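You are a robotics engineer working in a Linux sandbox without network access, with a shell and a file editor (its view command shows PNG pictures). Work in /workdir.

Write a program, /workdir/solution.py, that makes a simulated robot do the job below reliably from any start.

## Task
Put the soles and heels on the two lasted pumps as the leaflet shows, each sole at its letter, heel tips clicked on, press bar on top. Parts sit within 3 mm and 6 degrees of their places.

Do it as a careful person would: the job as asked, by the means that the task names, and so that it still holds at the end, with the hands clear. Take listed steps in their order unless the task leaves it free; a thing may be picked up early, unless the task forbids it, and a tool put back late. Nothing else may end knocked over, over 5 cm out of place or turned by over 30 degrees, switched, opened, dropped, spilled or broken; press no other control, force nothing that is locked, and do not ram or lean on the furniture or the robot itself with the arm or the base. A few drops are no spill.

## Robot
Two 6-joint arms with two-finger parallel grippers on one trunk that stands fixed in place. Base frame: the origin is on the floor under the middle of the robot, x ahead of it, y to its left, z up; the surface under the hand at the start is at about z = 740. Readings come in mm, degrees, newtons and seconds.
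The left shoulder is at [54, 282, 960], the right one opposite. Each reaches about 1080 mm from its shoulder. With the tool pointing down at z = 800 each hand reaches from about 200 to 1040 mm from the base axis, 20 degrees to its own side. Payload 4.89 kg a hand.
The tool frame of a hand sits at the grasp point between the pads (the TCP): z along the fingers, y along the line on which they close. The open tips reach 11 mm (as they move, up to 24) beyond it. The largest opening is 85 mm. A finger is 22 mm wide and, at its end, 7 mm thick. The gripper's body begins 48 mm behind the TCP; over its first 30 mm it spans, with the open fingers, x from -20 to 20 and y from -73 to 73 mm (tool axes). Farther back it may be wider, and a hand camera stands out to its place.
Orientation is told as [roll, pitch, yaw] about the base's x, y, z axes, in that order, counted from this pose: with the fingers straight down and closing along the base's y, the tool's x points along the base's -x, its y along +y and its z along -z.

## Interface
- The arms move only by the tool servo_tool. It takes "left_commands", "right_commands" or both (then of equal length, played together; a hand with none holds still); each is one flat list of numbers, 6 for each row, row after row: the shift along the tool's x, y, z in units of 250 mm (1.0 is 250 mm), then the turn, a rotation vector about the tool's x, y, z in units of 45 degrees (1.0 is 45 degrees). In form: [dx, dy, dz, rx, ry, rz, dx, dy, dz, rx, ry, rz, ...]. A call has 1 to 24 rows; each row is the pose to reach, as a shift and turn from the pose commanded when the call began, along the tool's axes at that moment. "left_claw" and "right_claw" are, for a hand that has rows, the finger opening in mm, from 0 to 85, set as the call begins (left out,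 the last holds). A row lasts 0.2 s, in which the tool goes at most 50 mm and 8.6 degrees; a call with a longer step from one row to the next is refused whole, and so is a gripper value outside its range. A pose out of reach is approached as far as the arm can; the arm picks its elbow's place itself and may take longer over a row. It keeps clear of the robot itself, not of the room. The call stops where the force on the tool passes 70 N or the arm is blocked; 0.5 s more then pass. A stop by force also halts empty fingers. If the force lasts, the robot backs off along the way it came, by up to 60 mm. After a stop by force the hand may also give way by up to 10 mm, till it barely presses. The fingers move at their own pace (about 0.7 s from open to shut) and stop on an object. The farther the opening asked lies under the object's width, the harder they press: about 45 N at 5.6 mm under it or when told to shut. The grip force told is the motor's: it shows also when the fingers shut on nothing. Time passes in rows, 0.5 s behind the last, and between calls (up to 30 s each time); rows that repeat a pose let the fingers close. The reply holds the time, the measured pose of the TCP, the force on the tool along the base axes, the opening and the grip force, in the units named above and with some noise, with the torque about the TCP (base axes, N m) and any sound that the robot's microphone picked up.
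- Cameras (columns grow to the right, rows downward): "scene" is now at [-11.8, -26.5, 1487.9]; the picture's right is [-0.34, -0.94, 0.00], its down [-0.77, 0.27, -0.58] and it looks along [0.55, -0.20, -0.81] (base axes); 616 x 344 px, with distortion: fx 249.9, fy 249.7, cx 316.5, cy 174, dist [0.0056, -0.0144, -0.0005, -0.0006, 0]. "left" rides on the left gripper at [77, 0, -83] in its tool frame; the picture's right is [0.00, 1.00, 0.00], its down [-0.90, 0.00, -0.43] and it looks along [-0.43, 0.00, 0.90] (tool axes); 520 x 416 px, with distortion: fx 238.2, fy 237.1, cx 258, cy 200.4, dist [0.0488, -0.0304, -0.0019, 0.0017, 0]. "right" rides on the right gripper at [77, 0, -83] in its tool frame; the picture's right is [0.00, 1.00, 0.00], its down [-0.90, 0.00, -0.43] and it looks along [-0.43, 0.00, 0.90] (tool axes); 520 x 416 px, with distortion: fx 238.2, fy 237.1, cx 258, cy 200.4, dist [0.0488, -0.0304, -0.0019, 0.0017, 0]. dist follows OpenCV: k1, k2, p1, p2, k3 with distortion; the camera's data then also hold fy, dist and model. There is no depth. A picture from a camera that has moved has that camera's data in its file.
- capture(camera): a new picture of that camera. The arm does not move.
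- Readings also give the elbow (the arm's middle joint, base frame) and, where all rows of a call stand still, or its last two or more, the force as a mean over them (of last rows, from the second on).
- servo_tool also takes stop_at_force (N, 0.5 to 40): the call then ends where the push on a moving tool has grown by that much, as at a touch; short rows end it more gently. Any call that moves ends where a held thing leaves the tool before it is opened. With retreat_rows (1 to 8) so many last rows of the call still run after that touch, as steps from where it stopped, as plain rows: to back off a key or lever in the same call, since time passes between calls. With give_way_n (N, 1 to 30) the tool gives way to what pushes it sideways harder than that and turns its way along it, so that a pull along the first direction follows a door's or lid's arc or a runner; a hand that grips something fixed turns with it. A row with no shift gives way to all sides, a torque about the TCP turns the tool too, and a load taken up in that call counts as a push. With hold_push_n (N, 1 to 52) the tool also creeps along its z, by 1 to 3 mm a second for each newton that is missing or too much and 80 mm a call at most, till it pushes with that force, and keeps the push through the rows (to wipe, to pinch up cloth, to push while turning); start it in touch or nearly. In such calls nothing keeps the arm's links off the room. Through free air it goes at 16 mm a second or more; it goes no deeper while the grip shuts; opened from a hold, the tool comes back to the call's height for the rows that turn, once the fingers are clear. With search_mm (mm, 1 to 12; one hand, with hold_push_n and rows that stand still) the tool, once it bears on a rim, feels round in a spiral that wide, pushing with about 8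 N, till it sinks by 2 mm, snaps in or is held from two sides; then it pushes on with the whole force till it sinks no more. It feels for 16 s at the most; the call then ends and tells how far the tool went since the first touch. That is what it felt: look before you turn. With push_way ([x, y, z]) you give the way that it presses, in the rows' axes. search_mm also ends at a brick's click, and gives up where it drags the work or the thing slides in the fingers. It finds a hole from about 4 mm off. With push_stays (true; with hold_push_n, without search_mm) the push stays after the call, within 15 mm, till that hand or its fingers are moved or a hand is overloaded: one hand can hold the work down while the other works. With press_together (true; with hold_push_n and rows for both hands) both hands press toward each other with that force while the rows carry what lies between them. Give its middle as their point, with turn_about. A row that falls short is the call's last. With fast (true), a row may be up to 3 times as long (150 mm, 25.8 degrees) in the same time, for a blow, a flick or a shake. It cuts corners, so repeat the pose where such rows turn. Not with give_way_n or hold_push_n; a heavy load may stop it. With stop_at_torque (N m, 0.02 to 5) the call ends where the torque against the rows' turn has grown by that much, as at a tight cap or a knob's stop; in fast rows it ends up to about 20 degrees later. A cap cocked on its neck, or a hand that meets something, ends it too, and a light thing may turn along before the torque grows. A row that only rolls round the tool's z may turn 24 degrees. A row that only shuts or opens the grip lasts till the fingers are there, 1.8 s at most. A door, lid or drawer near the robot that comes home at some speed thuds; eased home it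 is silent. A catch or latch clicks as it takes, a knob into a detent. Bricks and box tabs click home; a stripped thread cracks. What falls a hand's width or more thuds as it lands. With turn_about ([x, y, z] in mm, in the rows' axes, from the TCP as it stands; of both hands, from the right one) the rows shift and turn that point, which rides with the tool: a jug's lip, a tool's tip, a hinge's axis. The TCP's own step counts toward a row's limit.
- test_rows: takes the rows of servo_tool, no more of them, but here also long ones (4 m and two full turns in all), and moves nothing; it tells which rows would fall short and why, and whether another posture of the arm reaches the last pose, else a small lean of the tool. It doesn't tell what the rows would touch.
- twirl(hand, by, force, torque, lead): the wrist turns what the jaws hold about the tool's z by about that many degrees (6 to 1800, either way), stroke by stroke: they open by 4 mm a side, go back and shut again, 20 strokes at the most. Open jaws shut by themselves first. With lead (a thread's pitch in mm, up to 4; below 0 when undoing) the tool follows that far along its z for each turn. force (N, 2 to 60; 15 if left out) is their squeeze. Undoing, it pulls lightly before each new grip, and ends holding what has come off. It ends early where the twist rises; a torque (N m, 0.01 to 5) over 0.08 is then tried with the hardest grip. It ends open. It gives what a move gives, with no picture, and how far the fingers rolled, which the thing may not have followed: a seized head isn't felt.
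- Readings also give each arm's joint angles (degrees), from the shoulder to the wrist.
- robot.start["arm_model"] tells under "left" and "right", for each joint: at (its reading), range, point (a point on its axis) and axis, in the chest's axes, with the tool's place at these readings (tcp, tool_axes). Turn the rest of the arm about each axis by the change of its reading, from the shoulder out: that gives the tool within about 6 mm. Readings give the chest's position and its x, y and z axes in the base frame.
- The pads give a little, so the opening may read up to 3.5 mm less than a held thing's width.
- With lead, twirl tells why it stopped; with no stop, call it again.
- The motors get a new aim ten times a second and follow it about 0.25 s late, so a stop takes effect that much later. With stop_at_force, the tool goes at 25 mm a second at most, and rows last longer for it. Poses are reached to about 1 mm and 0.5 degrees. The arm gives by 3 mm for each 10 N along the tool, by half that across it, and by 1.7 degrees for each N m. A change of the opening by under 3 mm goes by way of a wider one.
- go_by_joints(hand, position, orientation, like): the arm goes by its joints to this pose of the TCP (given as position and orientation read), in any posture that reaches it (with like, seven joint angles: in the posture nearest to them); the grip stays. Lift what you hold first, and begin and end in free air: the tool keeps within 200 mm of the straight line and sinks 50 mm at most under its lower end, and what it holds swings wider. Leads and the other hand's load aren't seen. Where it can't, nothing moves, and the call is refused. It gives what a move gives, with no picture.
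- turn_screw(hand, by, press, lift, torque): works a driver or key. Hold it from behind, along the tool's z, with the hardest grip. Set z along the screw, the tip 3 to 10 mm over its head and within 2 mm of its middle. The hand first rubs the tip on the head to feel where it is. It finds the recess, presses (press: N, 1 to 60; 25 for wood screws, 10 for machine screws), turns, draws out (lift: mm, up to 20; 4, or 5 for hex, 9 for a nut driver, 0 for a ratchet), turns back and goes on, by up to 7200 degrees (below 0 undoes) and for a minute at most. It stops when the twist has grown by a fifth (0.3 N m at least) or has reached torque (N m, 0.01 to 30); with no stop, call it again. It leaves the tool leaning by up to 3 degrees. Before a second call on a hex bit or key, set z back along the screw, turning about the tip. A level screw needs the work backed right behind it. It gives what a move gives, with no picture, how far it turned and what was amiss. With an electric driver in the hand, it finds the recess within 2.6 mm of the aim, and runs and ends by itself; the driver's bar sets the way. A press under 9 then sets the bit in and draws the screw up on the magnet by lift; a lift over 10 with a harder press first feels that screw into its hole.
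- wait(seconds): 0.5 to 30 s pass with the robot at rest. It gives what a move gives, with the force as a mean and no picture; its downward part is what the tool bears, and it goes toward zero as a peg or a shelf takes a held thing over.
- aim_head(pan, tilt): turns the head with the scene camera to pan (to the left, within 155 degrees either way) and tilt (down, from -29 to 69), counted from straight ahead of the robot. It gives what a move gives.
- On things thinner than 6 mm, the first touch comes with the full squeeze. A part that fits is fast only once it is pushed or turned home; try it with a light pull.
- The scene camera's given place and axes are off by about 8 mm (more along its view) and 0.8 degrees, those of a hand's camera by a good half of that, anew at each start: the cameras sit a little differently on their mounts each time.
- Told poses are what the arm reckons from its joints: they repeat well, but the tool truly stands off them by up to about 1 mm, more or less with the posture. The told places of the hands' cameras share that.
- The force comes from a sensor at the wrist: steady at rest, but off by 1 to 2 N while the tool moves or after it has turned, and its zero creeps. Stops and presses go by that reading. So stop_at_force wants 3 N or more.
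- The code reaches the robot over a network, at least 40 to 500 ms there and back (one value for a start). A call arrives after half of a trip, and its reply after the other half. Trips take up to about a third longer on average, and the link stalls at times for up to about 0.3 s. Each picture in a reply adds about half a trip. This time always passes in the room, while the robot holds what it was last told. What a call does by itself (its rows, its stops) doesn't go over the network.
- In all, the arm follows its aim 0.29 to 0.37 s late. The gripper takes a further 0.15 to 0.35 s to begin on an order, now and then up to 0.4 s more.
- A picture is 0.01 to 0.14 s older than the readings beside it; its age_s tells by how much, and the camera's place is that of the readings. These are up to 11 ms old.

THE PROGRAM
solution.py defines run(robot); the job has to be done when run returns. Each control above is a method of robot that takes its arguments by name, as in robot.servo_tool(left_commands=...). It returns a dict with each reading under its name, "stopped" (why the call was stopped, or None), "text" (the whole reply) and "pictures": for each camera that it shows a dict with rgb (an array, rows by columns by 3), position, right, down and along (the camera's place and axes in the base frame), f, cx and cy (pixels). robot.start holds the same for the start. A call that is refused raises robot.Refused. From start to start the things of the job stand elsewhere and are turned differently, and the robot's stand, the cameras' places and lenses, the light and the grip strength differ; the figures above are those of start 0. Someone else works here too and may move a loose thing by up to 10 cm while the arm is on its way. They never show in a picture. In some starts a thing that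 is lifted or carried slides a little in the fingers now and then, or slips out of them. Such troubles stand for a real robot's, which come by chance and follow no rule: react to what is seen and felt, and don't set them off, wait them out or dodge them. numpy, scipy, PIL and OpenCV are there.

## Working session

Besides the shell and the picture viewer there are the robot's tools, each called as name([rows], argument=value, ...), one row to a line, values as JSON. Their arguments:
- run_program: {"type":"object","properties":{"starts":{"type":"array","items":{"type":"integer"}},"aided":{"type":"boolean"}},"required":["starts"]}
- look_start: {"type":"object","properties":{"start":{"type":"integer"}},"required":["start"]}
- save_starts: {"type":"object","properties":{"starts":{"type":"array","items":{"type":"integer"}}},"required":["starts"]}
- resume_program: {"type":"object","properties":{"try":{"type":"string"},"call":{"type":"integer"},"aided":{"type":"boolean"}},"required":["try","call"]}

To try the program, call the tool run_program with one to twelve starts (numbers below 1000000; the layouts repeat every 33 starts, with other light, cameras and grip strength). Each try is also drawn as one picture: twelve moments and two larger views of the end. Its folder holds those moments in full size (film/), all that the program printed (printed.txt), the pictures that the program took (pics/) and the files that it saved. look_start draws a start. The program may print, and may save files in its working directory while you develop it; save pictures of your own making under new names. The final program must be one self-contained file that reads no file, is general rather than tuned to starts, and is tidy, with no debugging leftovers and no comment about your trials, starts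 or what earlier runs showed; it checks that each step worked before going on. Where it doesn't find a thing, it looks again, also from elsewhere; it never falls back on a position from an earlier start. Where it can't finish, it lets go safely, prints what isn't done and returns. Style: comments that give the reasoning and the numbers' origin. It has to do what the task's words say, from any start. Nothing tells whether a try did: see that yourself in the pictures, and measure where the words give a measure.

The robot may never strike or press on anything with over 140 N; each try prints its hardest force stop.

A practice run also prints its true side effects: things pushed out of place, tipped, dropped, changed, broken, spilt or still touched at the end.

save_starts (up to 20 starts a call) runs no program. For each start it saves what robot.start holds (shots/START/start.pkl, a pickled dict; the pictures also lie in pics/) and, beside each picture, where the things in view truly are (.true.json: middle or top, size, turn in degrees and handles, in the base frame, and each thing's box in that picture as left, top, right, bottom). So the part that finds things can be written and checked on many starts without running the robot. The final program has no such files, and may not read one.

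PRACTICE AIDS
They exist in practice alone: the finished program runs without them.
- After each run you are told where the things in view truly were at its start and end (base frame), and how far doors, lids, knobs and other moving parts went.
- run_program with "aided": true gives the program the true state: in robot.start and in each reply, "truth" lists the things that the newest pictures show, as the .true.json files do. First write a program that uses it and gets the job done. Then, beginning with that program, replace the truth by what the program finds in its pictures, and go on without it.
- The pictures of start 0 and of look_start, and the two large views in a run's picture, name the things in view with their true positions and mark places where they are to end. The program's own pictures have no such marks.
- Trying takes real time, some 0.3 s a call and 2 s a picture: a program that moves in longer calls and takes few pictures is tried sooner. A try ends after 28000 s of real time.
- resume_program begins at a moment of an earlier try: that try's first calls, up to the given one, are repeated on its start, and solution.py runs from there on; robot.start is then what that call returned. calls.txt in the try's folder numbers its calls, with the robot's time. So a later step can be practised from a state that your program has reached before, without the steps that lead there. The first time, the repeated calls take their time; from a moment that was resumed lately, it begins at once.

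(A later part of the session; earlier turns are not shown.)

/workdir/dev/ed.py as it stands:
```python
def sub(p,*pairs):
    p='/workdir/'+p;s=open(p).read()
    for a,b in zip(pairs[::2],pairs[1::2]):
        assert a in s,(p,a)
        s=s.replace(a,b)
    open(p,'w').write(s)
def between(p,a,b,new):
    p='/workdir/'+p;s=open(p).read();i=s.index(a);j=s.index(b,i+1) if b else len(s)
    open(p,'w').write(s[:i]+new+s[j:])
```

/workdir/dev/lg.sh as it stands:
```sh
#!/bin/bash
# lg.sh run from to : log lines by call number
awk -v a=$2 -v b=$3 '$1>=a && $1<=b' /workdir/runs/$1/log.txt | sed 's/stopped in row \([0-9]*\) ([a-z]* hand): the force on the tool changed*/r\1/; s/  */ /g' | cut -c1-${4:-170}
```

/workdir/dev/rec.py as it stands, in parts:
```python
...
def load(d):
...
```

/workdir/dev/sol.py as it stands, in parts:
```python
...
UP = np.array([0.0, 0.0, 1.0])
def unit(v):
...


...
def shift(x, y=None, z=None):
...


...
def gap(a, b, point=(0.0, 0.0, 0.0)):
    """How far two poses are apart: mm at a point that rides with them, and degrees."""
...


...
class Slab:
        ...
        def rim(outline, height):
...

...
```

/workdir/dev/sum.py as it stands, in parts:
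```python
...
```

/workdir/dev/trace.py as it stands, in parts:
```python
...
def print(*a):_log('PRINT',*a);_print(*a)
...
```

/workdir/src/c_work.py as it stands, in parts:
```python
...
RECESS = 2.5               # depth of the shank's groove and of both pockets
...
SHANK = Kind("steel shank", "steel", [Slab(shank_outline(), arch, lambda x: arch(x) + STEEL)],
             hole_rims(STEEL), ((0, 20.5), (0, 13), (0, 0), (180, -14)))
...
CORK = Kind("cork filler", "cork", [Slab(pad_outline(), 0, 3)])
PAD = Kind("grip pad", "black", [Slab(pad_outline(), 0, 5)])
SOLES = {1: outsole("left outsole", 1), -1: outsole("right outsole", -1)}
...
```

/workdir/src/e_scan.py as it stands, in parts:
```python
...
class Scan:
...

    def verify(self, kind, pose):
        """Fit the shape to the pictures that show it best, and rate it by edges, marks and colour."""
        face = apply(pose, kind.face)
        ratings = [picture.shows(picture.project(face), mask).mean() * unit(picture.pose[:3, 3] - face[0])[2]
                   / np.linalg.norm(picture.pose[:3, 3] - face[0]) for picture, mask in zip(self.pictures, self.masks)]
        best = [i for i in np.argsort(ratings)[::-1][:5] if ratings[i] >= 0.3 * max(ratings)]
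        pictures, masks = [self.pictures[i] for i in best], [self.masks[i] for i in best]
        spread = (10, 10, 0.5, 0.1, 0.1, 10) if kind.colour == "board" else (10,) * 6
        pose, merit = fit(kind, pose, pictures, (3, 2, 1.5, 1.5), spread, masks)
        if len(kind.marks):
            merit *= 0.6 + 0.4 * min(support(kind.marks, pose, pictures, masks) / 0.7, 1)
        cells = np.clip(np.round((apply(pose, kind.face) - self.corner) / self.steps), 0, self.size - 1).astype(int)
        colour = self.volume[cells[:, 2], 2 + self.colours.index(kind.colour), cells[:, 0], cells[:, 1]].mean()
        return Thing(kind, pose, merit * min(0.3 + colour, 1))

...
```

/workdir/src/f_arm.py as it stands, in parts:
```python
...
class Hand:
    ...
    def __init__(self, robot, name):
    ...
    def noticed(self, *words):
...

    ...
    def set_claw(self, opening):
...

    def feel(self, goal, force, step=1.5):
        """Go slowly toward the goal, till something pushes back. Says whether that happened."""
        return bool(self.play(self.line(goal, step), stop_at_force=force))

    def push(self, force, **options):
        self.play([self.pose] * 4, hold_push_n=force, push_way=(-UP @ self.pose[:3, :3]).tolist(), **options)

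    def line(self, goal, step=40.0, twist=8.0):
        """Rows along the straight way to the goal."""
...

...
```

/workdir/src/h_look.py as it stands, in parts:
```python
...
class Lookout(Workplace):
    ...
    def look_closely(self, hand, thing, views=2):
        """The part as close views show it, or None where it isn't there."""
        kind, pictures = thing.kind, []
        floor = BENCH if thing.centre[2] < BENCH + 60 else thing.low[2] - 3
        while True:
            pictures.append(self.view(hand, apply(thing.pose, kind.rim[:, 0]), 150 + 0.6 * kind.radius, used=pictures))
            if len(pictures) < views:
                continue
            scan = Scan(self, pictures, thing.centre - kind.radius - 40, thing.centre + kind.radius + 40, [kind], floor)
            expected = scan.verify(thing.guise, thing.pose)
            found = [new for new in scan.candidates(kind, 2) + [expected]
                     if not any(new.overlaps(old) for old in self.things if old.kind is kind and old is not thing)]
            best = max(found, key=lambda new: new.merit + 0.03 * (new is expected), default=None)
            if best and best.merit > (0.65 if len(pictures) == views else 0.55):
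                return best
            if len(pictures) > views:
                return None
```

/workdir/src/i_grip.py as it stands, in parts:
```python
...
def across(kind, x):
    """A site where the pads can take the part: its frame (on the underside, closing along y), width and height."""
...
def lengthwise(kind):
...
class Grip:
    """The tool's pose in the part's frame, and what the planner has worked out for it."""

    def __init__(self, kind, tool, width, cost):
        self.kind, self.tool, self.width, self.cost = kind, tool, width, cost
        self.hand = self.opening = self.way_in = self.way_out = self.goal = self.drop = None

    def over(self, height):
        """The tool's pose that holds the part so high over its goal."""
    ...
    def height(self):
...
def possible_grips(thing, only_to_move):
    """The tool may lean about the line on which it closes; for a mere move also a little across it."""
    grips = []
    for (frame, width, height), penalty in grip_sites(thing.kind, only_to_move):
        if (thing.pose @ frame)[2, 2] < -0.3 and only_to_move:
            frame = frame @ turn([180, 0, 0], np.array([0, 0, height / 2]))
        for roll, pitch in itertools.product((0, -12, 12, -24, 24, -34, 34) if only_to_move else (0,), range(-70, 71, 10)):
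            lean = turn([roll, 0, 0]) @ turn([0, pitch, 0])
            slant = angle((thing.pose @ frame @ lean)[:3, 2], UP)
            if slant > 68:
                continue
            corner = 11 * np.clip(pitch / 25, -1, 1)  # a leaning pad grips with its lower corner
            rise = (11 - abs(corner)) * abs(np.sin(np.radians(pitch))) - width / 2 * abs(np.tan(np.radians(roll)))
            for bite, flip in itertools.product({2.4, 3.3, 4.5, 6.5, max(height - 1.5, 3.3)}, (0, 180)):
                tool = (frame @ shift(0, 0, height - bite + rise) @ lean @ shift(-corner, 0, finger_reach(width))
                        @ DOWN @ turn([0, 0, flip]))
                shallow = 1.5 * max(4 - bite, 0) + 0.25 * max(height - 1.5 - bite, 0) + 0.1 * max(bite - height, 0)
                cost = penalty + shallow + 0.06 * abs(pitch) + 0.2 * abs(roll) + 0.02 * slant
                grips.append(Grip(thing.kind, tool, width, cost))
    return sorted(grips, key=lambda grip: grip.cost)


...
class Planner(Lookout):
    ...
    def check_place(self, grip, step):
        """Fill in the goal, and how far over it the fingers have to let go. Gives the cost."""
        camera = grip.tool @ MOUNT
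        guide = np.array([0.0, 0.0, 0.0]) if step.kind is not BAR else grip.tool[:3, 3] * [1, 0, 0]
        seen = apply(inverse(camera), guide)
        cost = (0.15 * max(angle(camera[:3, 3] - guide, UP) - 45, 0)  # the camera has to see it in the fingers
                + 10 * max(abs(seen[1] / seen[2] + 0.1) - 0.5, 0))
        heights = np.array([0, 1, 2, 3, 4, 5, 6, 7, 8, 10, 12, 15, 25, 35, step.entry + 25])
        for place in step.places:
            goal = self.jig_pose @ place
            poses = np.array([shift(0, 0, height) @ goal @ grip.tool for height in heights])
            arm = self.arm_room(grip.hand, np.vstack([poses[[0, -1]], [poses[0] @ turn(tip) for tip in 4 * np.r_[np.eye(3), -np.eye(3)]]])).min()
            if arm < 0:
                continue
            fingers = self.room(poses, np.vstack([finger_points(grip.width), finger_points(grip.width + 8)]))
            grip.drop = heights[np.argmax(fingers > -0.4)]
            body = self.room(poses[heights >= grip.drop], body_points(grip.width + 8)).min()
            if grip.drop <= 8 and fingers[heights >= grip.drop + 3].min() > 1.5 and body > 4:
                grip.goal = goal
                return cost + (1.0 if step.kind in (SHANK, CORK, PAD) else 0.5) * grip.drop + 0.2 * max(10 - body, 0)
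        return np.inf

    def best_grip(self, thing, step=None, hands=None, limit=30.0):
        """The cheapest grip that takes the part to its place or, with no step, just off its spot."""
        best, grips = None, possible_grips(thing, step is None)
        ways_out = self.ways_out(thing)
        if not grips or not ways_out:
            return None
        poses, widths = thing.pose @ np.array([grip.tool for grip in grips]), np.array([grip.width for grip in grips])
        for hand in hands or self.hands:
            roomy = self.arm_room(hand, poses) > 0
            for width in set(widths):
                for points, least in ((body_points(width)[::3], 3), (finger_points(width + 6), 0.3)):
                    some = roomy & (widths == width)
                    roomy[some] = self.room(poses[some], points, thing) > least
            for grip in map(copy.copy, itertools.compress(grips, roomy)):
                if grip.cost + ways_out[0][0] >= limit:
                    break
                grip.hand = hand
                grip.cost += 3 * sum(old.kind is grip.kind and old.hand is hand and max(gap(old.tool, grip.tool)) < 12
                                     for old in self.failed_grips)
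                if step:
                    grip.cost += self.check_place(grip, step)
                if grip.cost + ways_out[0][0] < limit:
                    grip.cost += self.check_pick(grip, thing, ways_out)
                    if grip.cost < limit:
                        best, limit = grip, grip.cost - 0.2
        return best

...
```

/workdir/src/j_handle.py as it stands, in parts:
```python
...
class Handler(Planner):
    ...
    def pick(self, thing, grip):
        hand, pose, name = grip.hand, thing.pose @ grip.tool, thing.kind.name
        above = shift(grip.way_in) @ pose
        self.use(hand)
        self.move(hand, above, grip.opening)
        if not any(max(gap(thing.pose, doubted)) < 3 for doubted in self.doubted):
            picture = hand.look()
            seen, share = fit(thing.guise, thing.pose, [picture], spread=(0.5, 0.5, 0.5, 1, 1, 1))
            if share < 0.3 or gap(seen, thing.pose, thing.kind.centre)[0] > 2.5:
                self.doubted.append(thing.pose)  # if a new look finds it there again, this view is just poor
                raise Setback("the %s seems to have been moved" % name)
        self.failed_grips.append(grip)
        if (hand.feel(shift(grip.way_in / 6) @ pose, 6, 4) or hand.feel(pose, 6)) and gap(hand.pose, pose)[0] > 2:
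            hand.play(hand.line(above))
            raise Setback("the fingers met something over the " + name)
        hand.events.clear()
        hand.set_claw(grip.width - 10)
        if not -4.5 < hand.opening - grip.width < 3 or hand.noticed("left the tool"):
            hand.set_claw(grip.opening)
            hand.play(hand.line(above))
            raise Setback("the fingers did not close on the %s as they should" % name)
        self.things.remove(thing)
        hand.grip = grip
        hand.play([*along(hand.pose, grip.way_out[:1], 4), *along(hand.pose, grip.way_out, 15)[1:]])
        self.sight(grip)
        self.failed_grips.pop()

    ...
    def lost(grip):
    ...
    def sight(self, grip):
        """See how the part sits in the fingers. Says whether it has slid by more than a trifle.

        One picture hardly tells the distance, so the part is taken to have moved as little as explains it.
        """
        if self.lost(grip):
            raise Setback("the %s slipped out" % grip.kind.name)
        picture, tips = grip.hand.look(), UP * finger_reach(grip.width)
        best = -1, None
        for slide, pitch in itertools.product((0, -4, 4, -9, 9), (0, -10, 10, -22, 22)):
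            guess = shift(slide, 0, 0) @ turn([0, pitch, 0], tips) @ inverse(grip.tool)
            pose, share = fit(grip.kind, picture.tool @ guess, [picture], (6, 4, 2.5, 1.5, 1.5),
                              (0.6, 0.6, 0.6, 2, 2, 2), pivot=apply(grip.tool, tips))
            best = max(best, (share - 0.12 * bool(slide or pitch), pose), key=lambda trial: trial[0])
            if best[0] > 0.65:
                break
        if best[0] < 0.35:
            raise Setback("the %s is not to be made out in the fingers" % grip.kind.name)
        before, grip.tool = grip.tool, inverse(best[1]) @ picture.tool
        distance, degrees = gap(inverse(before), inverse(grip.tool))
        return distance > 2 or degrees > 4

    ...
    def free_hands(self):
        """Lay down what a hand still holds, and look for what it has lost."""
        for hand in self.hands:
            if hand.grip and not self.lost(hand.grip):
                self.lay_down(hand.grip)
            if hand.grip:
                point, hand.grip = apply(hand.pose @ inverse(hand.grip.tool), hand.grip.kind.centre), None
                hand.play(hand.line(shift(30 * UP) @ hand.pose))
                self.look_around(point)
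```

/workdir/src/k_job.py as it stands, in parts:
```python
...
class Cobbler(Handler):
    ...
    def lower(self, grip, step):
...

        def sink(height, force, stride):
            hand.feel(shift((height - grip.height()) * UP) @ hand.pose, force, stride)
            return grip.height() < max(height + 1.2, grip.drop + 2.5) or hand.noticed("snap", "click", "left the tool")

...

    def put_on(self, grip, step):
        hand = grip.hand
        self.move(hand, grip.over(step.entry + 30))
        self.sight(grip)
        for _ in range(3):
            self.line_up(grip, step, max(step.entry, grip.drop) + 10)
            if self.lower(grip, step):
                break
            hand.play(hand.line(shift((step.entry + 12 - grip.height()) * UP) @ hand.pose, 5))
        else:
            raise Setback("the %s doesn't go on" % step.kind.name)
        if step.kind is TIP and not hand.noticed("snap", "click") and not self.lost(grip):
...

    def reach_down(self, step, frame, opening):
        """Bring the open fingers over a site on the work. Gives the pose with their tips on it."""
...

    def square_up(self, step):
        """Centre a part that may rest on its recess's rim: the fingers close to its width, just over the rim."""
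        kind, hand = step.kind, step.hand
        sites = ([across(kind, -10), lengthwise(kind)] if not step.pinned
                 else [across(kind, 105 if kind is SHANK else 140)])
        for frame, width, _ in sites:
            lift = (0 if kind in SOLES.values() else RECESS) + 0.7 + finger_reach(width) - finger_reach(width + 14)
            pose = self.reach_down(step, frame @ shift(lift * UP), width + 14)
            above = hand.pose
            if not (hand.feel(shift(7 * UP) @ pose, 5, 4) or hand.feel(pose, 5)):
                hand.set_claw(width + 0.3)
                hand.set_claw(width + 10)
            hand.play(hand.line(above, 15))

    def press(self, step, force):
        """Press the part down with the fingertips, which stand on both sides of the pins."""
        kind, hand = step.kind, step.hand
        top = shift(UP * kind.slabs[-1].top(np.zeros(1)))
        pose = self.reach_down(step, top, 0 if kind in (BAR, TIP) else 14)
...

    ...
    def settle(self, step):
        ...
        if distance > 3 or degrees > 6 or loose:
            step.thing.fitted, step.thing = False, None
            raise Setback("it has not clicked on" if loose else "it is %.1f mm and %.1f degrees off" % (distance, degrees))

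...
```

```bash
cd /workdir && R=016_start35; dev/lg.sh $R 55 78 | grep -v "f=6" | head -9; dev/lg.sh $R 170 215 | grep "sight\|pick\|inspect"; dev/lg.sh $R 230 303 | grep "sight\|inspect\|f=4"; dev/lg.sh $R 362 381 | grep -v "f=6"; dev/lg.sh $R 541 560 | grep -v "f=6"; python3 dev/rec.py 016_start35 368 369 r | grep -o "stopped in.*" | cut -c1-300
```

```text
56 close r steel shank 0.98(587 -268 753)h5 t21 true(-0.1 0.4 -0.6)y0 t21
56 pick r c7.0 tip(-8.0 0.0 -1.3) z(0.00 0.00 -1.00) x(-1.0 0.0 0.0) w14/30 drop 4.0 out(0 0 8)
61 play r 1 claw 4 off(0.0 -0.1 -0.1) F(0.3 0.0 -0.1) w 4.4 
62 play r 1 claw 30 off(0.0 -0.1 0.0) F(0.4 0.3 -0.3) w 30.3 
63 PRINT steel shank on pump L: the fingers did not close on the steel shank as they should
68 close r steel shank 0.98(587 -272 753)h9 t21 true(0.4 0.1 -0.7)y-0 t21
68 pick r c8.9 tip(0.3 0.0 1.3) z(0.34 0.00 -0.94) x(-0.9 0.0 -0.3) w14/30 drop 5.0 out(0 0 8)
73 play r 1 claw 4 off(-0.2 0.0 0.1) F(-0.3 0.5 0.4) w 14.1 
75 sight 0.80/1 (-0.0 0.1 -0.1)(0.3 0.1 -0.2) true(0.2 0.5 -0.9)y1 t21
171 pick r c0.7 tip(45.6 -0.2 3.8) z(0.14 0.00 -0.99) x(-1.0 0.0 -0.1) w45/61 drop 0.0 out(0 0 8)
178 sight 0.94/1 (0.2 -0.0 -2.1)(0.0 -1.9 -0.1) SLID true(0.6 0.7 -1.5)y0 t8
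180 sight 0.96/1 (0.1 -0.0 -0.6)(-0.1 -0.2 -0.1) true(0.7 0.4 -1.7)y0 t1
182 sight 0.97/1 (0.1 -0.0 -0.2)(-0.1 0.0 -0.0) true(0.1 0.7 -0.7)y0 t1
185 sight 0.96/1 (-0.1 0.0 0.2)(0.1 0.3 -0.1) true(1.0 0.4 -0.1)y0 t1
194 inspect (-0.0 0.1 -0.7)(-0.3 -0.1 0.1) 0.89 true(0.2 0.4 -0.8)y0 t0
198 pick r c0.9 tip(45.6 -0.2 3.8) z(0.14 0.00 -0.99) x(-1.0 0.0 -0.1) w45/61 drop 0.0 out(0 0 8)
205 sight 0.91/1 (-0.3 2.7 -0.9)(-1.4 -0.7 -2.9) SLID true(0.3 -0.8 0.5)y-0 t7
207 sight 0.97/1 (0.1 0.2 -0.4)(-0.4 -0.4 -0.2) true(0.7 -0.4 -0.8)y0 t1
209 sight 0.97/1 (0.1 0.3 -0.2)(-0.4 -0.0 -0.3) true(0.9 -0.1 0.1)y0 t1
212 sight 0.96/1 (-0.1 0.0 0.1)(0.1 0.1 -0.0) true(0.8 0.3 -0.1)y0 t1
232 sight 0.68/1 (-0.0 0.2 0.1)(-0.2 -1.1 0.8) true(-0.0 -0.5 1.1)y-0 t2
234 sight 0.92/1 (0.1 0.0 -0.0)(-0.0 -0.3 -0.2) true(-0.2 -0.1 0.4)y-1 t2
236 sight 0.76/1 (0.0 0.0 -0.0)(0.1 -0.2 -0.1) true(-0.1 -0.2 1.1)y-1 t1
238 play r 8 stop_at_f=4 off(0.3 -0.3 1.4) F(-0.7 0.6 2.8) w 45.9 part(0.1 0.2 0.4)(-0.2 0.0 0.1)
245 inspect (0.1 -0.1 -1.7)(-3.4 1.7 0.4) 0.9 true(-0.2 -0.6 -0.4)y-0 t0
262 inspect (-0.6 -0.7 -1.7)(0.7 -2.9 -1.1) 0.84 true(-0.2 -0.6 -0.4)y-0 t0
273 sight 0.93/1 (-0.2 1.1 0.7)(-0.5 0.9 -0.6) true(0.3 -1.0 1.6)y1 t2
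275 sight 0.90/1 (-0.0 0.1 -0.0)(-0.2 0.3 0.1) true(0.6 -1.3 2.2)y0 t1
277 sight 0.78/1 (0.0 -0.0 -0.0)(0.1 0.1 0.0) true(0.4 -1.2 1.5)y0 t0
279 play r 9 stop_at_f=4 STOP r9 off(0.1 0.0 3.0) F(0.2 0.1 0.7) w 45.9 part(0.4 0.1 1.0)(-0.0 0.1 0.4)
286 inspect (0.3 -0.7 1.4)(-0.7 0.8 0.5) 0.89 true(0.6 -1.1 1.7)y0 t3
303 inspect (0.2 0.3 -0.4)(-0.7 -0.3 -0.1) 0.82 true(0.6 -0.1 -0.3)y-1 t0
363 close r heel trim 0.89(704 -3 755)h1 t0 true(0.0 -0.6 0.8)y-0 t0
363 pick r c0.1 tip(8.0 0.0 -0.5) z(0.00 0.00 -1.00) x(-1.0 0.0 0.0) w45/61 drop 0.0 out(0 0 8)
368 play r 1 claw 35 off(0.0 0.0 0.0) F(0.1 -0.2 0.3) w 45.5 
369 PRINT heel trim on pump L: the heel trim slipped out
370 play r 1 STOP stopped in row 1 (right hand): the held thing left the tool; off(0.3 -0.1 -30.1) F(0.6 0.0 -0.5) w 35.1 
377 around heel trim 0.92(704 -3 756)h3 t1
381 close r heel trim 0.92(704 -3 755)h3 t0 true(-0.1 0.3 0.9)y-0 t0
381 pick r c2.1 tip(-0.3 0.0 3.3) z(-0.34 0.00 -0.94) x(-0.9 0.0 0.3) w45/61 drop 0.0 out(0 0 8)
541 close r press bar 0.84(426 -385 745)h101 t0 true(0.2 -0.4 0.7)y0 t0
541 pick r c0.0 tip(0.0 0.0 1.5) z(0.00 0.00 -1.00) x(-1.0 0.0 0.0) w24/40 drop 0.0 out(0 0 8)
546 play r 1 claw 14 off(0.0 0.0 0.1) F(0.5 -0.3 -0.3) w 24.1 
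547 PRINT press bar: the press bar slipped out
548 play r 1 STOP stopped in row 1 (right hand): the held thing left the tool; off(0.6 -0.6 -29.9) F(0.7 0.0 -1.3) w 14.1 
555 around press bar 0.86(425 -384 745)h-80 t0
559 close r press bar 0.90(425 -384 744)h-80 t0 true(0.7 0.4 1.1)y180 t0
559 pick r c0.0 tip(0.0 0.0 1.5) z(0.00 0.00 -1.00) x(1.0 0.0 0.0) w24/40 drop 0.0 out(0 0 8)
```

```bash
cd /workdir && python3 - <<'E'
import sys;sys.path.insert(0,'/workdir/dev')
from rec import *
s,R=load('016_start35')
for name,rng in (('heel trim',range(367,371)),('press bar',range(545,549))):
  for i in rng:
    n,k,r=R[i]
    print(i+1,r['t'],len(k.get('right_commands',[]))//6,r['right_position'],r['right_grip_width'],r['right_grasp_force'],r['right_wrist_force'],r.get('heard'),r['stopped'],[(t['centre'],t['tilt']) for t in r['truth'] if t['name']==name])
E
```

```text
368 622.1 1 [712.0, -3.1, 775.1] 45.5 39.2 [0.1, -0.2, 0.3] None None [([704.0, -3.0, 756.0], 1)]
369 624.2 7 [711.9, -3.0, 825.0] 35.1 0.1 [0.3, 0.2, -0.4] None None [([704.0, -3.0, 756.0], 0)]
370 625.0 1 [712.2, -3.1, 824.9] 35.1 0.0 [0.6, 0.0, -0.5] None stopped in row 1 (right hand): the held thing left the tool; the commanded pose is now the measured one [([704.0, -3.0, 756.0], 0)]
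371 626.7 4 [773.8, -31.0, 923.0] 35.1 0.1 [0.0, 0.0, -0.3] None None [([704.0, -3.0, 756.0], 0)]
546 907.5 1 [425.6, -385.2, 765.6] 24.1 39.6 [0.5, -0.3, -0.3] None None [([426.0, -385.0, 758.0], 0)]
547 909.7 7 [425.5, -384.1, 815.9] 14.1 0.1 [0.0, 0.5, -0.1] None None [([426.0, -384.0, 758.0], 0)]
548 910.4 1 [426.1, -384.7, 816.0] 14.1 0.2 [0.7, 0.0, -1.3] None stopped in row 1 (right hand): the held thing left the tool; the commanded pose is now the measured one [([426.0, -384.0, 758.0], 0)]
549 912.4 5 [368.6, -320.7, 919.6] 13.7 0.0 [0.3, -0.5, -1.4] None None [([426.0, -384.0, 758.0], 0)]
```

```bash
cd /workdir/dev; python3 - <<'E'
from ed import *
between('src/f_arm.py','    def feel(','    def push(','''    def feel(self, goal, force, stride=1.5, way=-UP):
        """Go slowly along a line to the goal, till something pushes back. Says whether that happened."""
        left = max((goal - self.pose)[:3, 3] @ unit(way), 0)
        rests = np.linspace(left, 0, int(left / stride) + 2)[1:]
        return bool(self.play([shift(-rest * unit(way)) @ goal for rest in rests], stop_at_force=force))

''')
sub('src/j_handle.py','''        if (hand.feel(shift(grip.way_in / 6) @ pose, 6, 4) or hand.feel(pose, 6)) and gap(hand.pose, pose)[0] > 2:
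''','''        if not hand.feel(shift(grip.way_in / 6) @ pose, 6, 4, -grip.way_in):
            hand.feel(pose, 6, 1.5, -grip.way_in)
        if gap(hand.pose, pose)[0] > 2.5:
''','(0.6, 0.6, 0.6, 2, 2, 2)','(0.35, 0.35, 0.8, 2, 2, 2)',
'''                hand.play(hand.line(shift(30 * UP) @ hand.pose))
''','''                hand.set_claw(hand.claw)  # the loss may still be about to stop a call
                hand.play(hand.line(shift(30 * UP) @ hand.pose, 10))
''')
between('src/k_job.py','        def sink(','    def put_on','''        def sink(height, force, stride, guided=True):
            goal = shift((height - grip.height()) * UP) @ hand.pose if guided else grip.over(height)
            hand.feel(goal, force, stride)
            return grip.height() < max(height + 1.2, grip.drop + 2.5) or hand.noticed("snap", "click", "left the tool")

        hand.play(hand.line(grip.over(max(step.entry, grip.drop) + 4), 4))
        if not step.pinned:
            return sink(grip.drop - 1, 4, 1, False) or grip.height() < grip.drop + 5
        entered = sink(max(step.entry - 8, -2), 6, 1.2, False)
        if entered and step.entry > 12 and not self.lost(grip):
            if self.sight(grip):  # a thin part that misses the pins just tips in the fingers
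                return False
            entered = sink(grip.drop + 3, 8, 2.5) and sink(grip.drop - 3, 5, 1.2)
        if not entered:
            hand.push(7, search_mm=3)
        return entered or sink(grip.drop - 3, 6, 1.5)

''')
between('src/k_job.py','    def square_up','    def press(','''    def square_up(self, step):
        """Centre a part that may rest on the rim of its recess: each finger in turn pushes it, just over the rim."""
        kind, hand = step.kind, step.hand
        sites = ([across(kind, -10), lengthwise(kind)] if not step.pinned
                 else [across(kind, 105 if kind is SHANK else 140)])
        for frame, width, _ in sites:
            way = (step.goal @ frame)[:3, 1]
            aside = np.clip(((step.thing.pose - step.goal) @ frame)[:3, 3] @ way, -4, 4)
            tips = frame @ shift(0, aside, 0.6 + RECESS * (kind not in SOLES.values()))
            pose = self.reach_down(step, tips, width + 11)
            above, play = hand.pose, (hand.opening - width) / 2
            if not (hand.feel(shift(7 * UP) @ pose, 5, 4) or hand.feel(pose, 5)):
                for offset in (play - aside, -play - aside, -aside):
                    goal = shift(offset * way) @ pose
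                    hand.feel(goal, 8, way=(goal - hand.pose)[:3, 3])
            hand.play(hand.line(shift(UP * (above - pose)[2, 3]) @ hand.pose, 10))

''')
sub('src/k_job.py','''            step.thing.fitted, step.thing = False, None
''','''            if step.pinned or distance > 9 or degrees > 20:  # it has to be taken off again
                step.thing.fitted, step.thing = False, None
''')
sub('src/e_scan.py','def verify(self, kind, pose):','def verify(self, kind, pose, tilt=10):','else (10,) * 6\n','else (10, 10, 10, tilt, tilt, 10)\n')
sub('src/h_look.py','scan.verify(thing.guise, thing.pose)','scan.verify(thing.guise, thing.pose, 1 if thing.fitted else 10)')
sub('src/i_grip.py','def __init__(self, kind, tool, width, cost):\n        self.kind, self.tool, self.width, self.cost = kind, tool, width, cost','def __init__(self, kind, tool, width, bite, cost):\n        self.kind, self.tool, self.width, self.bite, self.cost = kind, tool, width, bite, cost',
'Grip(thing.kind, tool, width, cost)','Grip(thing.kind, tool, width, bite, cost)',
'{2.4, 3.3, 4.5, 6.5, max','{2.4, 3.3, 4.4, 5.5, 7, max',
'shallow = 1.5 * max(4 - bite, 0) + 0.25','shallow = 1.5 * max(enough - bite, 0) + 0.25',
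'''    grips = []
    for (frame''','''    grips, enough = [], 5.5 if thing.kind is SHANK else 4  # a thin part pops out of the very tips
    for (frame''',
'''3 * sum(old.kind is grip.kind and old.hand is hand and max(gap(old.tool, grip.tool)) < 12
''','''3 * sum(old.kind is grip.kind and old.hand is hand and grip.bite <= old.bite
                                     and max(gap(old.tool, grip.tool)) < 12
''','(1.0 if step.kind in (SHANK, CORK, PAD) else 0.5) * grip.drop','(0.5 if step.pinned else 1.2) * grip.drop','grip.drop <= 8 and','grip.drop <= 10 and')
E
cd ..; ./build.sh dev/trace.py
```

```text
(no output)
```

run_program(starts=[40,45,47,53,54,65], aided=true)

```text
start 40: the program ran to its end; ended at 909 s after 544 calls; force stops 0; side effects: none; picture: runs/017_start40/film.png
truly, at the start (base frame, mm): steel shank middle [430.0, -35.0, 752.0], turned -141.0 degrees; cork filler middle [693.0, 19.0, 755.0], turned -90.0 degrees; left outsole middle [591.0, 17.0, 755.0], turned 26.0 degrees; grip pad middle [771.0, 19.0, 756.0], turned -90.0 degrees; heel block middle [458.0, 79.0, 752.0], turned 162.0 degrees; heel trim middle [601.0, 97.0, 756.0], turned -90.0 degrees; heel lift middle [898.0, -18.0, 746.0], turned -57.0 degrees; steel shank middle [404.0, -379.0, 752.0], turned 38.0 degrees; cork filler middle [688.0, -556.0, 755.0], turned -92.0 degrees; right outsole middle [598.0, -470.0, 774.0], turned -91.0 degrees; grip pad middle [766.0, -559.0, 756.0], turned -92.0 degrees; heel block middle [407.0, -598.0, 748.0], turned 16.0 degrees; heel trim middle [593.0, -631.0, 756.0], turned -92.0 degrees; heel lift middle [908.0, -565.0, 746.0], turned -162.0 degrees; press bar middle [481.0, -270.0, 758.0], turned -90.0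 degrees; heel tip middle [769.0, 97.0, 758.0], turned -90.0 degrees
truly, at the end (base frame, mm): left outsole middle [682.0, -207.0, 855.0], turned -90.0 degrees; grip pad middle [750.0, -207.0, 876.0], turned -90.0 degrees; heel block middle [586.0, -214.0, 846.0], turned -90.0 degrees; heel trim middle [587.0, -214.0, 856.0], turned -90.0 degrees; heel lift middle [587.0, -214.0, 864.0], turned -90.0 degrees; right outsole middle [682.0, -332.0, 855.0], turned -90.0 degrees; grip pad middle [751.0, -332.0, 876.0], turned -90.0 degrees; heel block middle [587.0, -326.0, 846.0], turned -90.0 degrees; heel trim middle [587.0, -326.0, 856.0], turned -90.0 degrees; heel lift middle [587.0, -326.0, 864.0], turned -90.0 degrees; press bar middle [751.0, -269.0, 897.0], turned -90.0 degrees; heel tip middle [587.0, -214.0, 874.0], turned -90.0 degrees; heel tip middle [587.0, -326.0, 874.0], turned -91.0 degrees
cork filler on pump L: the fingers did not close on the cork filler as they should

start 45: the program ran to its end; ended at 986 s after 523 calls; force stops 0; side effects: none; picture: runs/017_start45/film.png
truly, at the start (base frame, mm): steel shank middle [630.0, 116.0, 758.0], turned 44.0 degrees; cork filler middle [746.0, 55.0, 755.0], turned -92.0 degrees; left outsole middle [693.0, -20.0, 774.0], turned -92.0 degrees; grip pad middle [824.0, 53.0, 756.0], turned -92.0 degrees; heel block middle [388.0, -52.0, 748.0], turned 30.0 degrees; heel trim middle [657.0, 136.0, 756.0], turned -92.0 degrees; heel lift middle [331.0, 114.0, 746.0], turned -7.0 degrees; steel shank middle [741.0, -666.0, 747.0], turned -127.0 degrees; cork filler middle [693.0, -509.0, 755.0], turned -90.0 degrees; right outsole middle [628.0, -366.0, 756.0],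 turned -87.0 degrees; grip pad middle [771.0, -509.0, 756.0], turned -90.0 degrees; heel block middle [587.0, -511.0, 754.0], turned 9.0 degrees; heel trim middle [601.0, -587.0, 756.0], turned -90.0 degrees; heel lift middle [938.0, -556.0, 746.0], turned -121.0 degrees; press bar middle [408.0, -291.0, 758.0], turned 86.0 degrees; heel tip middle [824.0, 131.0, 758.0], turned -92.0 degrees
truly, at the end (base frame, mm): left outsole middle [682.0, -157.0, 855.0], turned -90.0 degrees; grip pad middle [750.0, -157.0, 876.0], turned -90.0 degrees; heel block middle [586.0, -164.0, 846.0], turned -90.0 degrees; heel trim middle [587.0, -164.0, 856.0], turned -90.0 degrees; heel lift middle [587.0, -164.0, 864.0], turned -90.0 degrees; right outsole middle [682.0, -283.0, 855.0], turned -90.0 degrees; grip pad middle [751.0, -283.0, 876.0], turned -90.0 degrees; heel block middle [586.0, -276.0, 846.0], turned -90.0 degrees; heel trim middle [587.0, -276.0, 856.0], turned -90.0 degrees; heel lift middle [587.0, -276.0, 864.0], turned -90.0 degrees; press bar middle [751.0, -221.0, 897.0], turned 90.0 degrees; heel tip middle [587.0, -164.0, 874.0], turned -90.0 degrees; heel tip middle [587.0, -276.0, 874.0], turned -90.0 degrees; black polish tin middle [513.0, 385.0, 751.0], turned -90.0 degrees
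steel shank on pump R: the steel shank is not to be made out in the fingers
heel lift on pump R: no clear way for the right hand

start 47: the program ran to its end; ended at 1954 s after 885 calls; force stops 0; side effects: none; picture: runs/017_start47/film.png
truly, at the start (base frame, mm): steel shank middle [436.0, 178.0, 750.0], turned -96.0 degrees; cork filler middle [660.0, 134.0, 755.0], turned -94.0 degrees; left outsole middle [493.0, 32.0, 751.0], turned 69.0 degrees; grip pad middle [738.0, 128.0, 756.0], turned -94.0 degrees; heel block middle [472.0, 233.0, 754.0], turned -72.0 degrees; heel trim middle [573.0, 218.0, 756.0], turned -94.0 degrees; heel lift middle [895.0, 148.0, 746.0], turned -95.0 degrees; steel shank middle [541.0, -511.0, 758.0], turned 77.0 degrees; cork filler middle [744.0, -445.0, 755.0], turned -90.0 degrees; right outsole middle [693.0, -368.0, 774.0], turned -90.0 degrees; grip pad middle [822.0, -446.0, 756.0], turned -90.0 degrees; heel block middle [670.0, -618.0, 748.0], turned 0.0 degrees; heel trim middle [651.0, -523.0, 756.0], turned -90.0 degrees; heel lift middle [462.0, -362.0, 746.0], turned -119.0 degrees; press bar middle [398.0, -210.0, 758.0], turned -144.0 degrees; heel tip middle [741.0, 206.0, 758.0], turned -94.0 degrees
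truly, at the end (base frame, mm): left outsole middle [681.0, -108.0, 855.0], turned -91.0 degrees; grip pad middle [748.0, -112.0, 877.0], turned -93.0 degrees; heel block middle [586.0, -114.0, 846.0], turned -91.0 degrees; heel trim middle [586.0, -114.0, 856.0], turned -91.0 degrees; heel lift middle [586.0, -114.0, 864.0], turned -91.0 degrees; right outsole middle [681.0, -232.0, 855.0], turned -90.0 degrees; grip pad middle [750.0, -230.0, 878.0], turned -83.0 degrees; heel block middle [586.0, -226.0, 846.0], turned -90.0 degrees; heel trim middle [586.0, -226.0, 856.0], turned -90.0 degrees; heel lift middle [586.0, -226.0, 864.0], turned -90.0 degrees; press bar middle [755.0, -168.0, 906.0], turned -88.0 degrees; heel tip middle [587.0, -114.0, 874.0], turned -89.0 degrees; heel tip middle [587.0, -226.0, 875.0], turned -90.0 degrees; black polish tin middle [513.0, 435.0, 751.0], turned -90.0 degrees
left outsole on pump L: the left outsole is not to be made out in the fingers
press bar: the press bar doesn't go on
press bar: the press bar seems to have been moved
press bar: the press bar doesn't go on
press bar: it is 0.4 mm and 180.0 degrees off
press bar: it is 0.3 mm and 180.0 degrees off
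press bar: it is 0.4 mm and 179.9 degrees off
press bar: the press bar slipped out
press bar: no press bar is to be seen
press bar: no press bar is to be seen
press bar: no press bar is to be seen

start 53: the program ran to its end; ended at 1057 s after 605 calls; force stops 0; side effects: none; picture: runs/017_start53/film.png
truly, at the start (base frame, mm): steel shank middle [484.0, 25.0, 752.0], turned -95.0 degrees; cork filler middle [694.0, -132.0, 755.0], turned -90.0 degrees; left outsole middle [602.0, -166.0, 767.0], turned -86.0 degrees; grip pad middle [772.0, -132.0, 756.0], turned -90.0 degrees; heel block middle [390.0, -235.0, 748.0], turned -55.0 degrees; heel trim middle [602.0, -54.0, 756.0], turned -90.0 degrees; heel lift middle [486.0, -30.0, 752.0], turned -174.0 degrees; steel shank middle [663.0, -702.0, 772.0], turned -90.0 degrees; cork filler middle [788.0, -701.0, 755.0], turned -90.0 degrees; right outsole middle [593.0, -610.0, 750.0], turned -93.0 degrees; grip pad middle [866.0, -700.0, 756.0], turned -90.0 degrees; heel block middle [602.0, -835.0, 752.0], turned 86.0 degrees; heel trim middle [696.0, -779.0, 756.0], turned -90.0 degrees; heel lift middle [801.0, -854.0, 746.0], turned -176.0 degrees; press bar middle [368.0, -418.0, 758.0], turned 138.0 degrees; heel tip middle [770.0, -54.0, 758.0], turned -90.0 degrees
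truly, at the end (base frame, mm): steel shank middle [637.0, -364.0, 850.0], turned -90.0 degrees; left outsole middle [682.0, -357.0, 855.0], turned -90.0 degrees; grip pad middle [750.0, -358.0, 876.0], turned -90.0 degrees; heel block middle [587.0, -364.0, 846.0], turned -90.0 degrees; heel trim middle [587.0, -364.0, 856.0], turned -90.0 degrees; heel lift middle [587.0, -364.0, 864.0], turned -90.0 degrees; right outsole middle [682.0, -482.0, 855.0], turned -90.0 degrees; grip pad middle [751.0, -482.0, 876.0], turned -90.0 degrees; heel block middle [586.0, -475.0, 846.0], turned -90.0 degrees; heel trim middle [587.0, -476.0, 856.0], turned -90.0 degrees; heel lift middle [587.0, -475.0, 864.0], turned -90.0 degrees; press bar middle [751.0, -420.0, 897.0], turned 90.0 degrees; heel tip middle [587.0, -364.0, 874.0], turned -90.0 degrees; heel tip middle [587.0, -476.0, 874.0], turned -90.0 degrees
heel block on pump R: the heel block slipped out

start 54: the program ran to its end; ended at 983 s after 568 calls; force stops 0; side effects: none; picture: runs/017_start54/film.png
truly, at the start (base frame, mm): steel shank middle [551.0, -279.0, 762.0], turned 158.0 degrees; cork filler middle [693.0, 69.0, 755.0], turned -90.0 degrees; left outsole middle [642.0, -8.0, 774.0], turned -90.0 degrees; grip pad middle [771.0, 69.0, 756.0], turned -90.0 degrees; heel block middle [368.0, 3.0, 748.0], turned -11.0 degrees; heel trim middle [601.0, 147.0, 756.0], turned -90.0 degrees; heel lift middle [622.0, 229.0, 746.0], turned -145.0 degrees; steel shank middle [490.0, -679.0, 752.0], turned 96.0 degrees; cork filler middle [788.0, -513.0, 755.0], turned -88.0 degrees; right outsole middle [395.0, -176.0, 748.0], turned -11.0 degrees; grip pad middle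 [866.0, -510.0, 756.0], turned -88.0 degrees; heel block middle [455.0, -470.0, 748.0], turned -89.0 degrees; heel trim middle [699.0, -594.0, 756.0], turned -88.0 degrees; heel lift middle [633.0, -478.0, 752.0], turned 122.0 degrees; press bar middle [481.0, -220.0, 758.0], turned -90.0 degrees; heel tip middle [769.0, 147.0, 758.0], turned -90.0 degrees
truly, at the end (base frame, mm): left outsole middle [682.0, -157.0, 855.0], turned -90.0 degrees; grip pad middle [750.0, -158.0, 876.0], turned -90.0 degrees; heel block middle [586.0, -164.0, 846.0], turned -90.0 degrees; heel trim middle [586.0, -164.0, 856.0], turned -90.0 degrees; heel lift middle [586.0, -164.0, 864.0], turned -90.0 degrees; right outsole middle [682.0, -283.0, 855.0], turned -90.0 degrees; grip pad middle [751.0, -283.0, 876.0], turned -91.0 degrees; heel block middle [587.0, -276.0, 846.0], turned -90.0 degrees; heel trim middle [586.0, -276.0, 856.0], turned -90.0 degrees; heel lift middle [586.0, -276.0, 864.0], turned -90.0 degrees; press bar middle [751.0, -219.0, 897.0], turned -90.0 degrees; heel tip middle [587.0, -164.0, 874.0], turned -89.0 degrees; heel tip middle [587.0, -276.0, 874.0], turned -90.0 degrees; black polish tin middle [513.0, 385.0, 751.0], turned -90.0 degrees
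steel shank on pump R: the fingers did not close on the steel shank as they should
steel shank on pump R: the steel shank is not to be made out in the fingers

start 65: the program ran to its end; ended at 1131 s after 645 calls; force stops 0; side effects: none; picture: runs/017_start65/film.png
truly, at the start (base frame, mm): steel shank middle [763.0, -74.0, 747.0], turned -90.0 degrees; cork filler middle [686.0, 69.0, 755.0], turned -89.0 degrees; left outsole middle [565.0, -117.0, 757.0], turned -31.0 degrees; grip pad middle [764.0, 70.0, 756.0], turned -89.0 degrees; heel block middle [402.0, 46.0, 748.0], turned 133.0 degrees; heel trim middle [592.0, 144.0, 756.0], turned -89.0 degrees; heel lift middle [908.0, 212.0, 746.0], turned 66.0 degrees; steel shank middle [720.0, -582.0, 758.0], turned -9.0 degrees; cork filler middle [717.0, -536.0, 751.0], turned 103.0 degrees; right outsole middle [664.0, -423.0, 774.0], turned -90.0 degrees; grip pad middle [794.0, -499.0, 756.0], turned -90.0 degrees; heel block middle [497.0, -413.0, 753.0], turned -179.0 degrees; heel trim middle [624.0, -578.0, 756.0], turned -90.0 degrees; heel lift middle [876.0, -637.0, 746.0], turned 166.0 degrees; press bar middle [377.0, -278.0, 758.0], turned -77.0 degrees; heel tip middle [760.0, 148.0, 758.0], turned -89.0 degrees
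truly, at the end (base frame, mm): left outsole middle [682.0, -157.0, 855.0], turned -90.0 degrees; grip pad middle [750.0, -158.0, 876.0], turned -89.0 degrees; heel block middle [587.0, -164.0, 846.0], turned -90.0 degrees; heel trim middle [587.0, -163.0, 856.0], turned -90.0 degrees; heel lift middle [586.0, -164.0, 864.0], turned -90.0 degrees; right outsole middle [682.0, -283.0, 855.0], turned -90.0 degrees; grip pad middle [750.0, -283.0, 876.0], turned -91.0 degrees; heel block middle [587.0, -276.0, 846.0], turned -90.0 degrees; heel trim middle [587.0, -276.0, 856.0], turned -90.0 degrees; heel lift middle [586.0, -276.0, 864.0], turned -90.0 degrees; press bar middle [751.0, -220.0, 897.0], turned 90.0 degrees; heel tip middle [587.0, -164.0, 874.0], turned -90.0 degrees; heel tip middle [587.0, -276.0, 874.0], turned -90.0 degrees; black polish tin middle [513.0, 385.0, 751.0], turned -90.0 degrees
steel shank on pump L: the steel shank is not to be made out in the fingers
steel shank on pump R: the fingers did not close on the cork filler as they should
steel shank on pump R: the fingers did not close on the cork filler as they should
steel shank on pump R: the cork filler slipped out
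```

```bash
cd /workdir && cp solution.py dev/good_017.py; python3 dev/sum.py 017 | cut -c1-900; R=017_start47; head -1 runs/$R/log.txt; grep "inspect\|close" runs/$R/log.txt | head -16 | cut -c1-110
```

```text
017_start40 last: bar | [filler L] 117 the fingers did not close on the cork filler as they should; [outsole L] 195 SQUARE_UP; [pad L] 259 SQUARE_UP; [lift R] 452 SLID+
017_start45 last: bar | [shank R] 89 the steel shank is not to be made out in the fingers; 89 LAY_DOWN; [outsole R] 208 SLID+; [lift R] 416 no clear way for the right hand; [tip L] 463 PUSH
017_start47 last: bar | [shank L] 64 LAY_DOWN+; 107 SEARCH; 115 SQUARE_UP+; [filler L] 192 SQUARE_UP+; [outsole L] 265 the left outsole is not to be made out in the fingers; 265 LAY_DOWN; 283 SLID; [bar] 614 SEARCH++; 636 the press bar doesn't go on; 636 LAY_DOWN; 648 the press bar seems to have been moved; 669 SEARCH; 673 SLID; 681 SEARCH+; 693 the press bar doesn't go on; 693 LAY_DOWN; 726 it is 0.4 mm and 180.0 degrees off; 754 it is 0.3 mm and 180.0 degrees off; 782 it is 0.4 mm and 179.9 degrees off; 792 the press bar slipped out; 828 no press bar is to be seen++
017_start53 last: bar | [shank R] 107 SQUARE_UP; [filler L] 136 LAY_DOWN; [outsole L] 201 SLID; [outsole R] 228 SLID; [pad L] 268 SQUARE_UP+; [block R] 369 the heel block slipped out; [tip L] 540 PRESS; 544 PUSH; [tip R] 569 PUSH
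017_start54 last: bar | [shank R] 91 the fingers did not close on the steel shank as they should; 103 the steel shank is not to be made out in the fingers; 103 LAY_DOWN+; [filler R] 202 SQUARE_UP; [outsole R] 259 SLID
017_start65 last: bar | [shank L] 62 the steel shank is not to be made out in the fingers; 62 LAY_DOWN; 95 SQUARE_UP+; [shank R] 130 the fingers did not close on the cork filler as they should+; 154 the cork filler slipped out; 174 LAY_DOWN; [pad R] 360 SQUARE_UP+
26 jig (587.6 -170.5 834.6)(-0.1 -0.1 -0.0) (-4.4 -0.2 1.8)(-0.1 -0.2 0.6)(0.0 0.0 0.0) (1.8 3.5 5.6)(-0.3 0.2 0.0)(1.6 -0.3 -0.9)
56  close r steel shank 0.96(436 178 750)h175 t103 true(-0.0 -0.0 0.1)y179 t102
75  close r steel shank 0.96(335 -26 748)h-139 t89 true(0.3 -0.2 -1.3)y-20 t90
93  close r steel shank 0.92(420 -121 752)h36 t21 true(0.1 0.5 -0.1)y-0 t21
115  inspect (-1.0 -0.7 -0.8)(-0.1 0.0 -0.7) 0.93 true(-0.9 -0.5 0.2)y-1 t0
127  inspect (-0.9 -0.8 -0.0)(-0.3 -0.0 -0.8) 0.92 true(-0.9 -0.5 0.2)y-1 t0
139  inspect (-0.7 -0.8 -1.2)(-0.7 0.0 -0.9) 0.93 true(-0.9 -0.5 0.2)y-1 t0
143  close r steel shank 0.92(541 -512 760)h167 t21 true(0.1 0.8 -1.7)y-0 t21
168  inspect (-0.4 0.5 -0.9)(-0.2 -0.2 -0.1) 0.86 true(-0.9 0.5 0.0)y0 t0
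172  close r cork filler 0.82(660 133 755)h-4 t1 true(-0.5 0.9 -0.3)y0 t0
192  inspect (0.4 -1.7 2.9)(-2.8 -1.9 -0.0) 0.93 true(0.2 -1.8 2.3)y0 t5
211  inspect (0.7 -0.5 1.6)(2.7 0.6 -0.4) 0.92 true(0.2 -0.8 0.3)y0 t0
230  inspect (0.7 -0.7 1.6)(2.5 0.8 -0.3) 0.92 true(0.2 -0.8 0.3)y0 t0
234  close r cork filler 0.91(744 -446 755)h-0 t1 true(-0.3 0.7 0.0)y0 t0
254  inspect (0.6 0.4 0.7)(0.1 0.3 0.1) 0.9 true(0.3 0.8 0.1)y0 t0
258  close r left outsole 0.90(494 32 751)h155 t22 true(-0.8 0.2 0.2)y4 t22
276  close r left outsole 0.95(358 -62 748)h-104 t10 true(0.1 -0.0 0.4)y-0 t11
```

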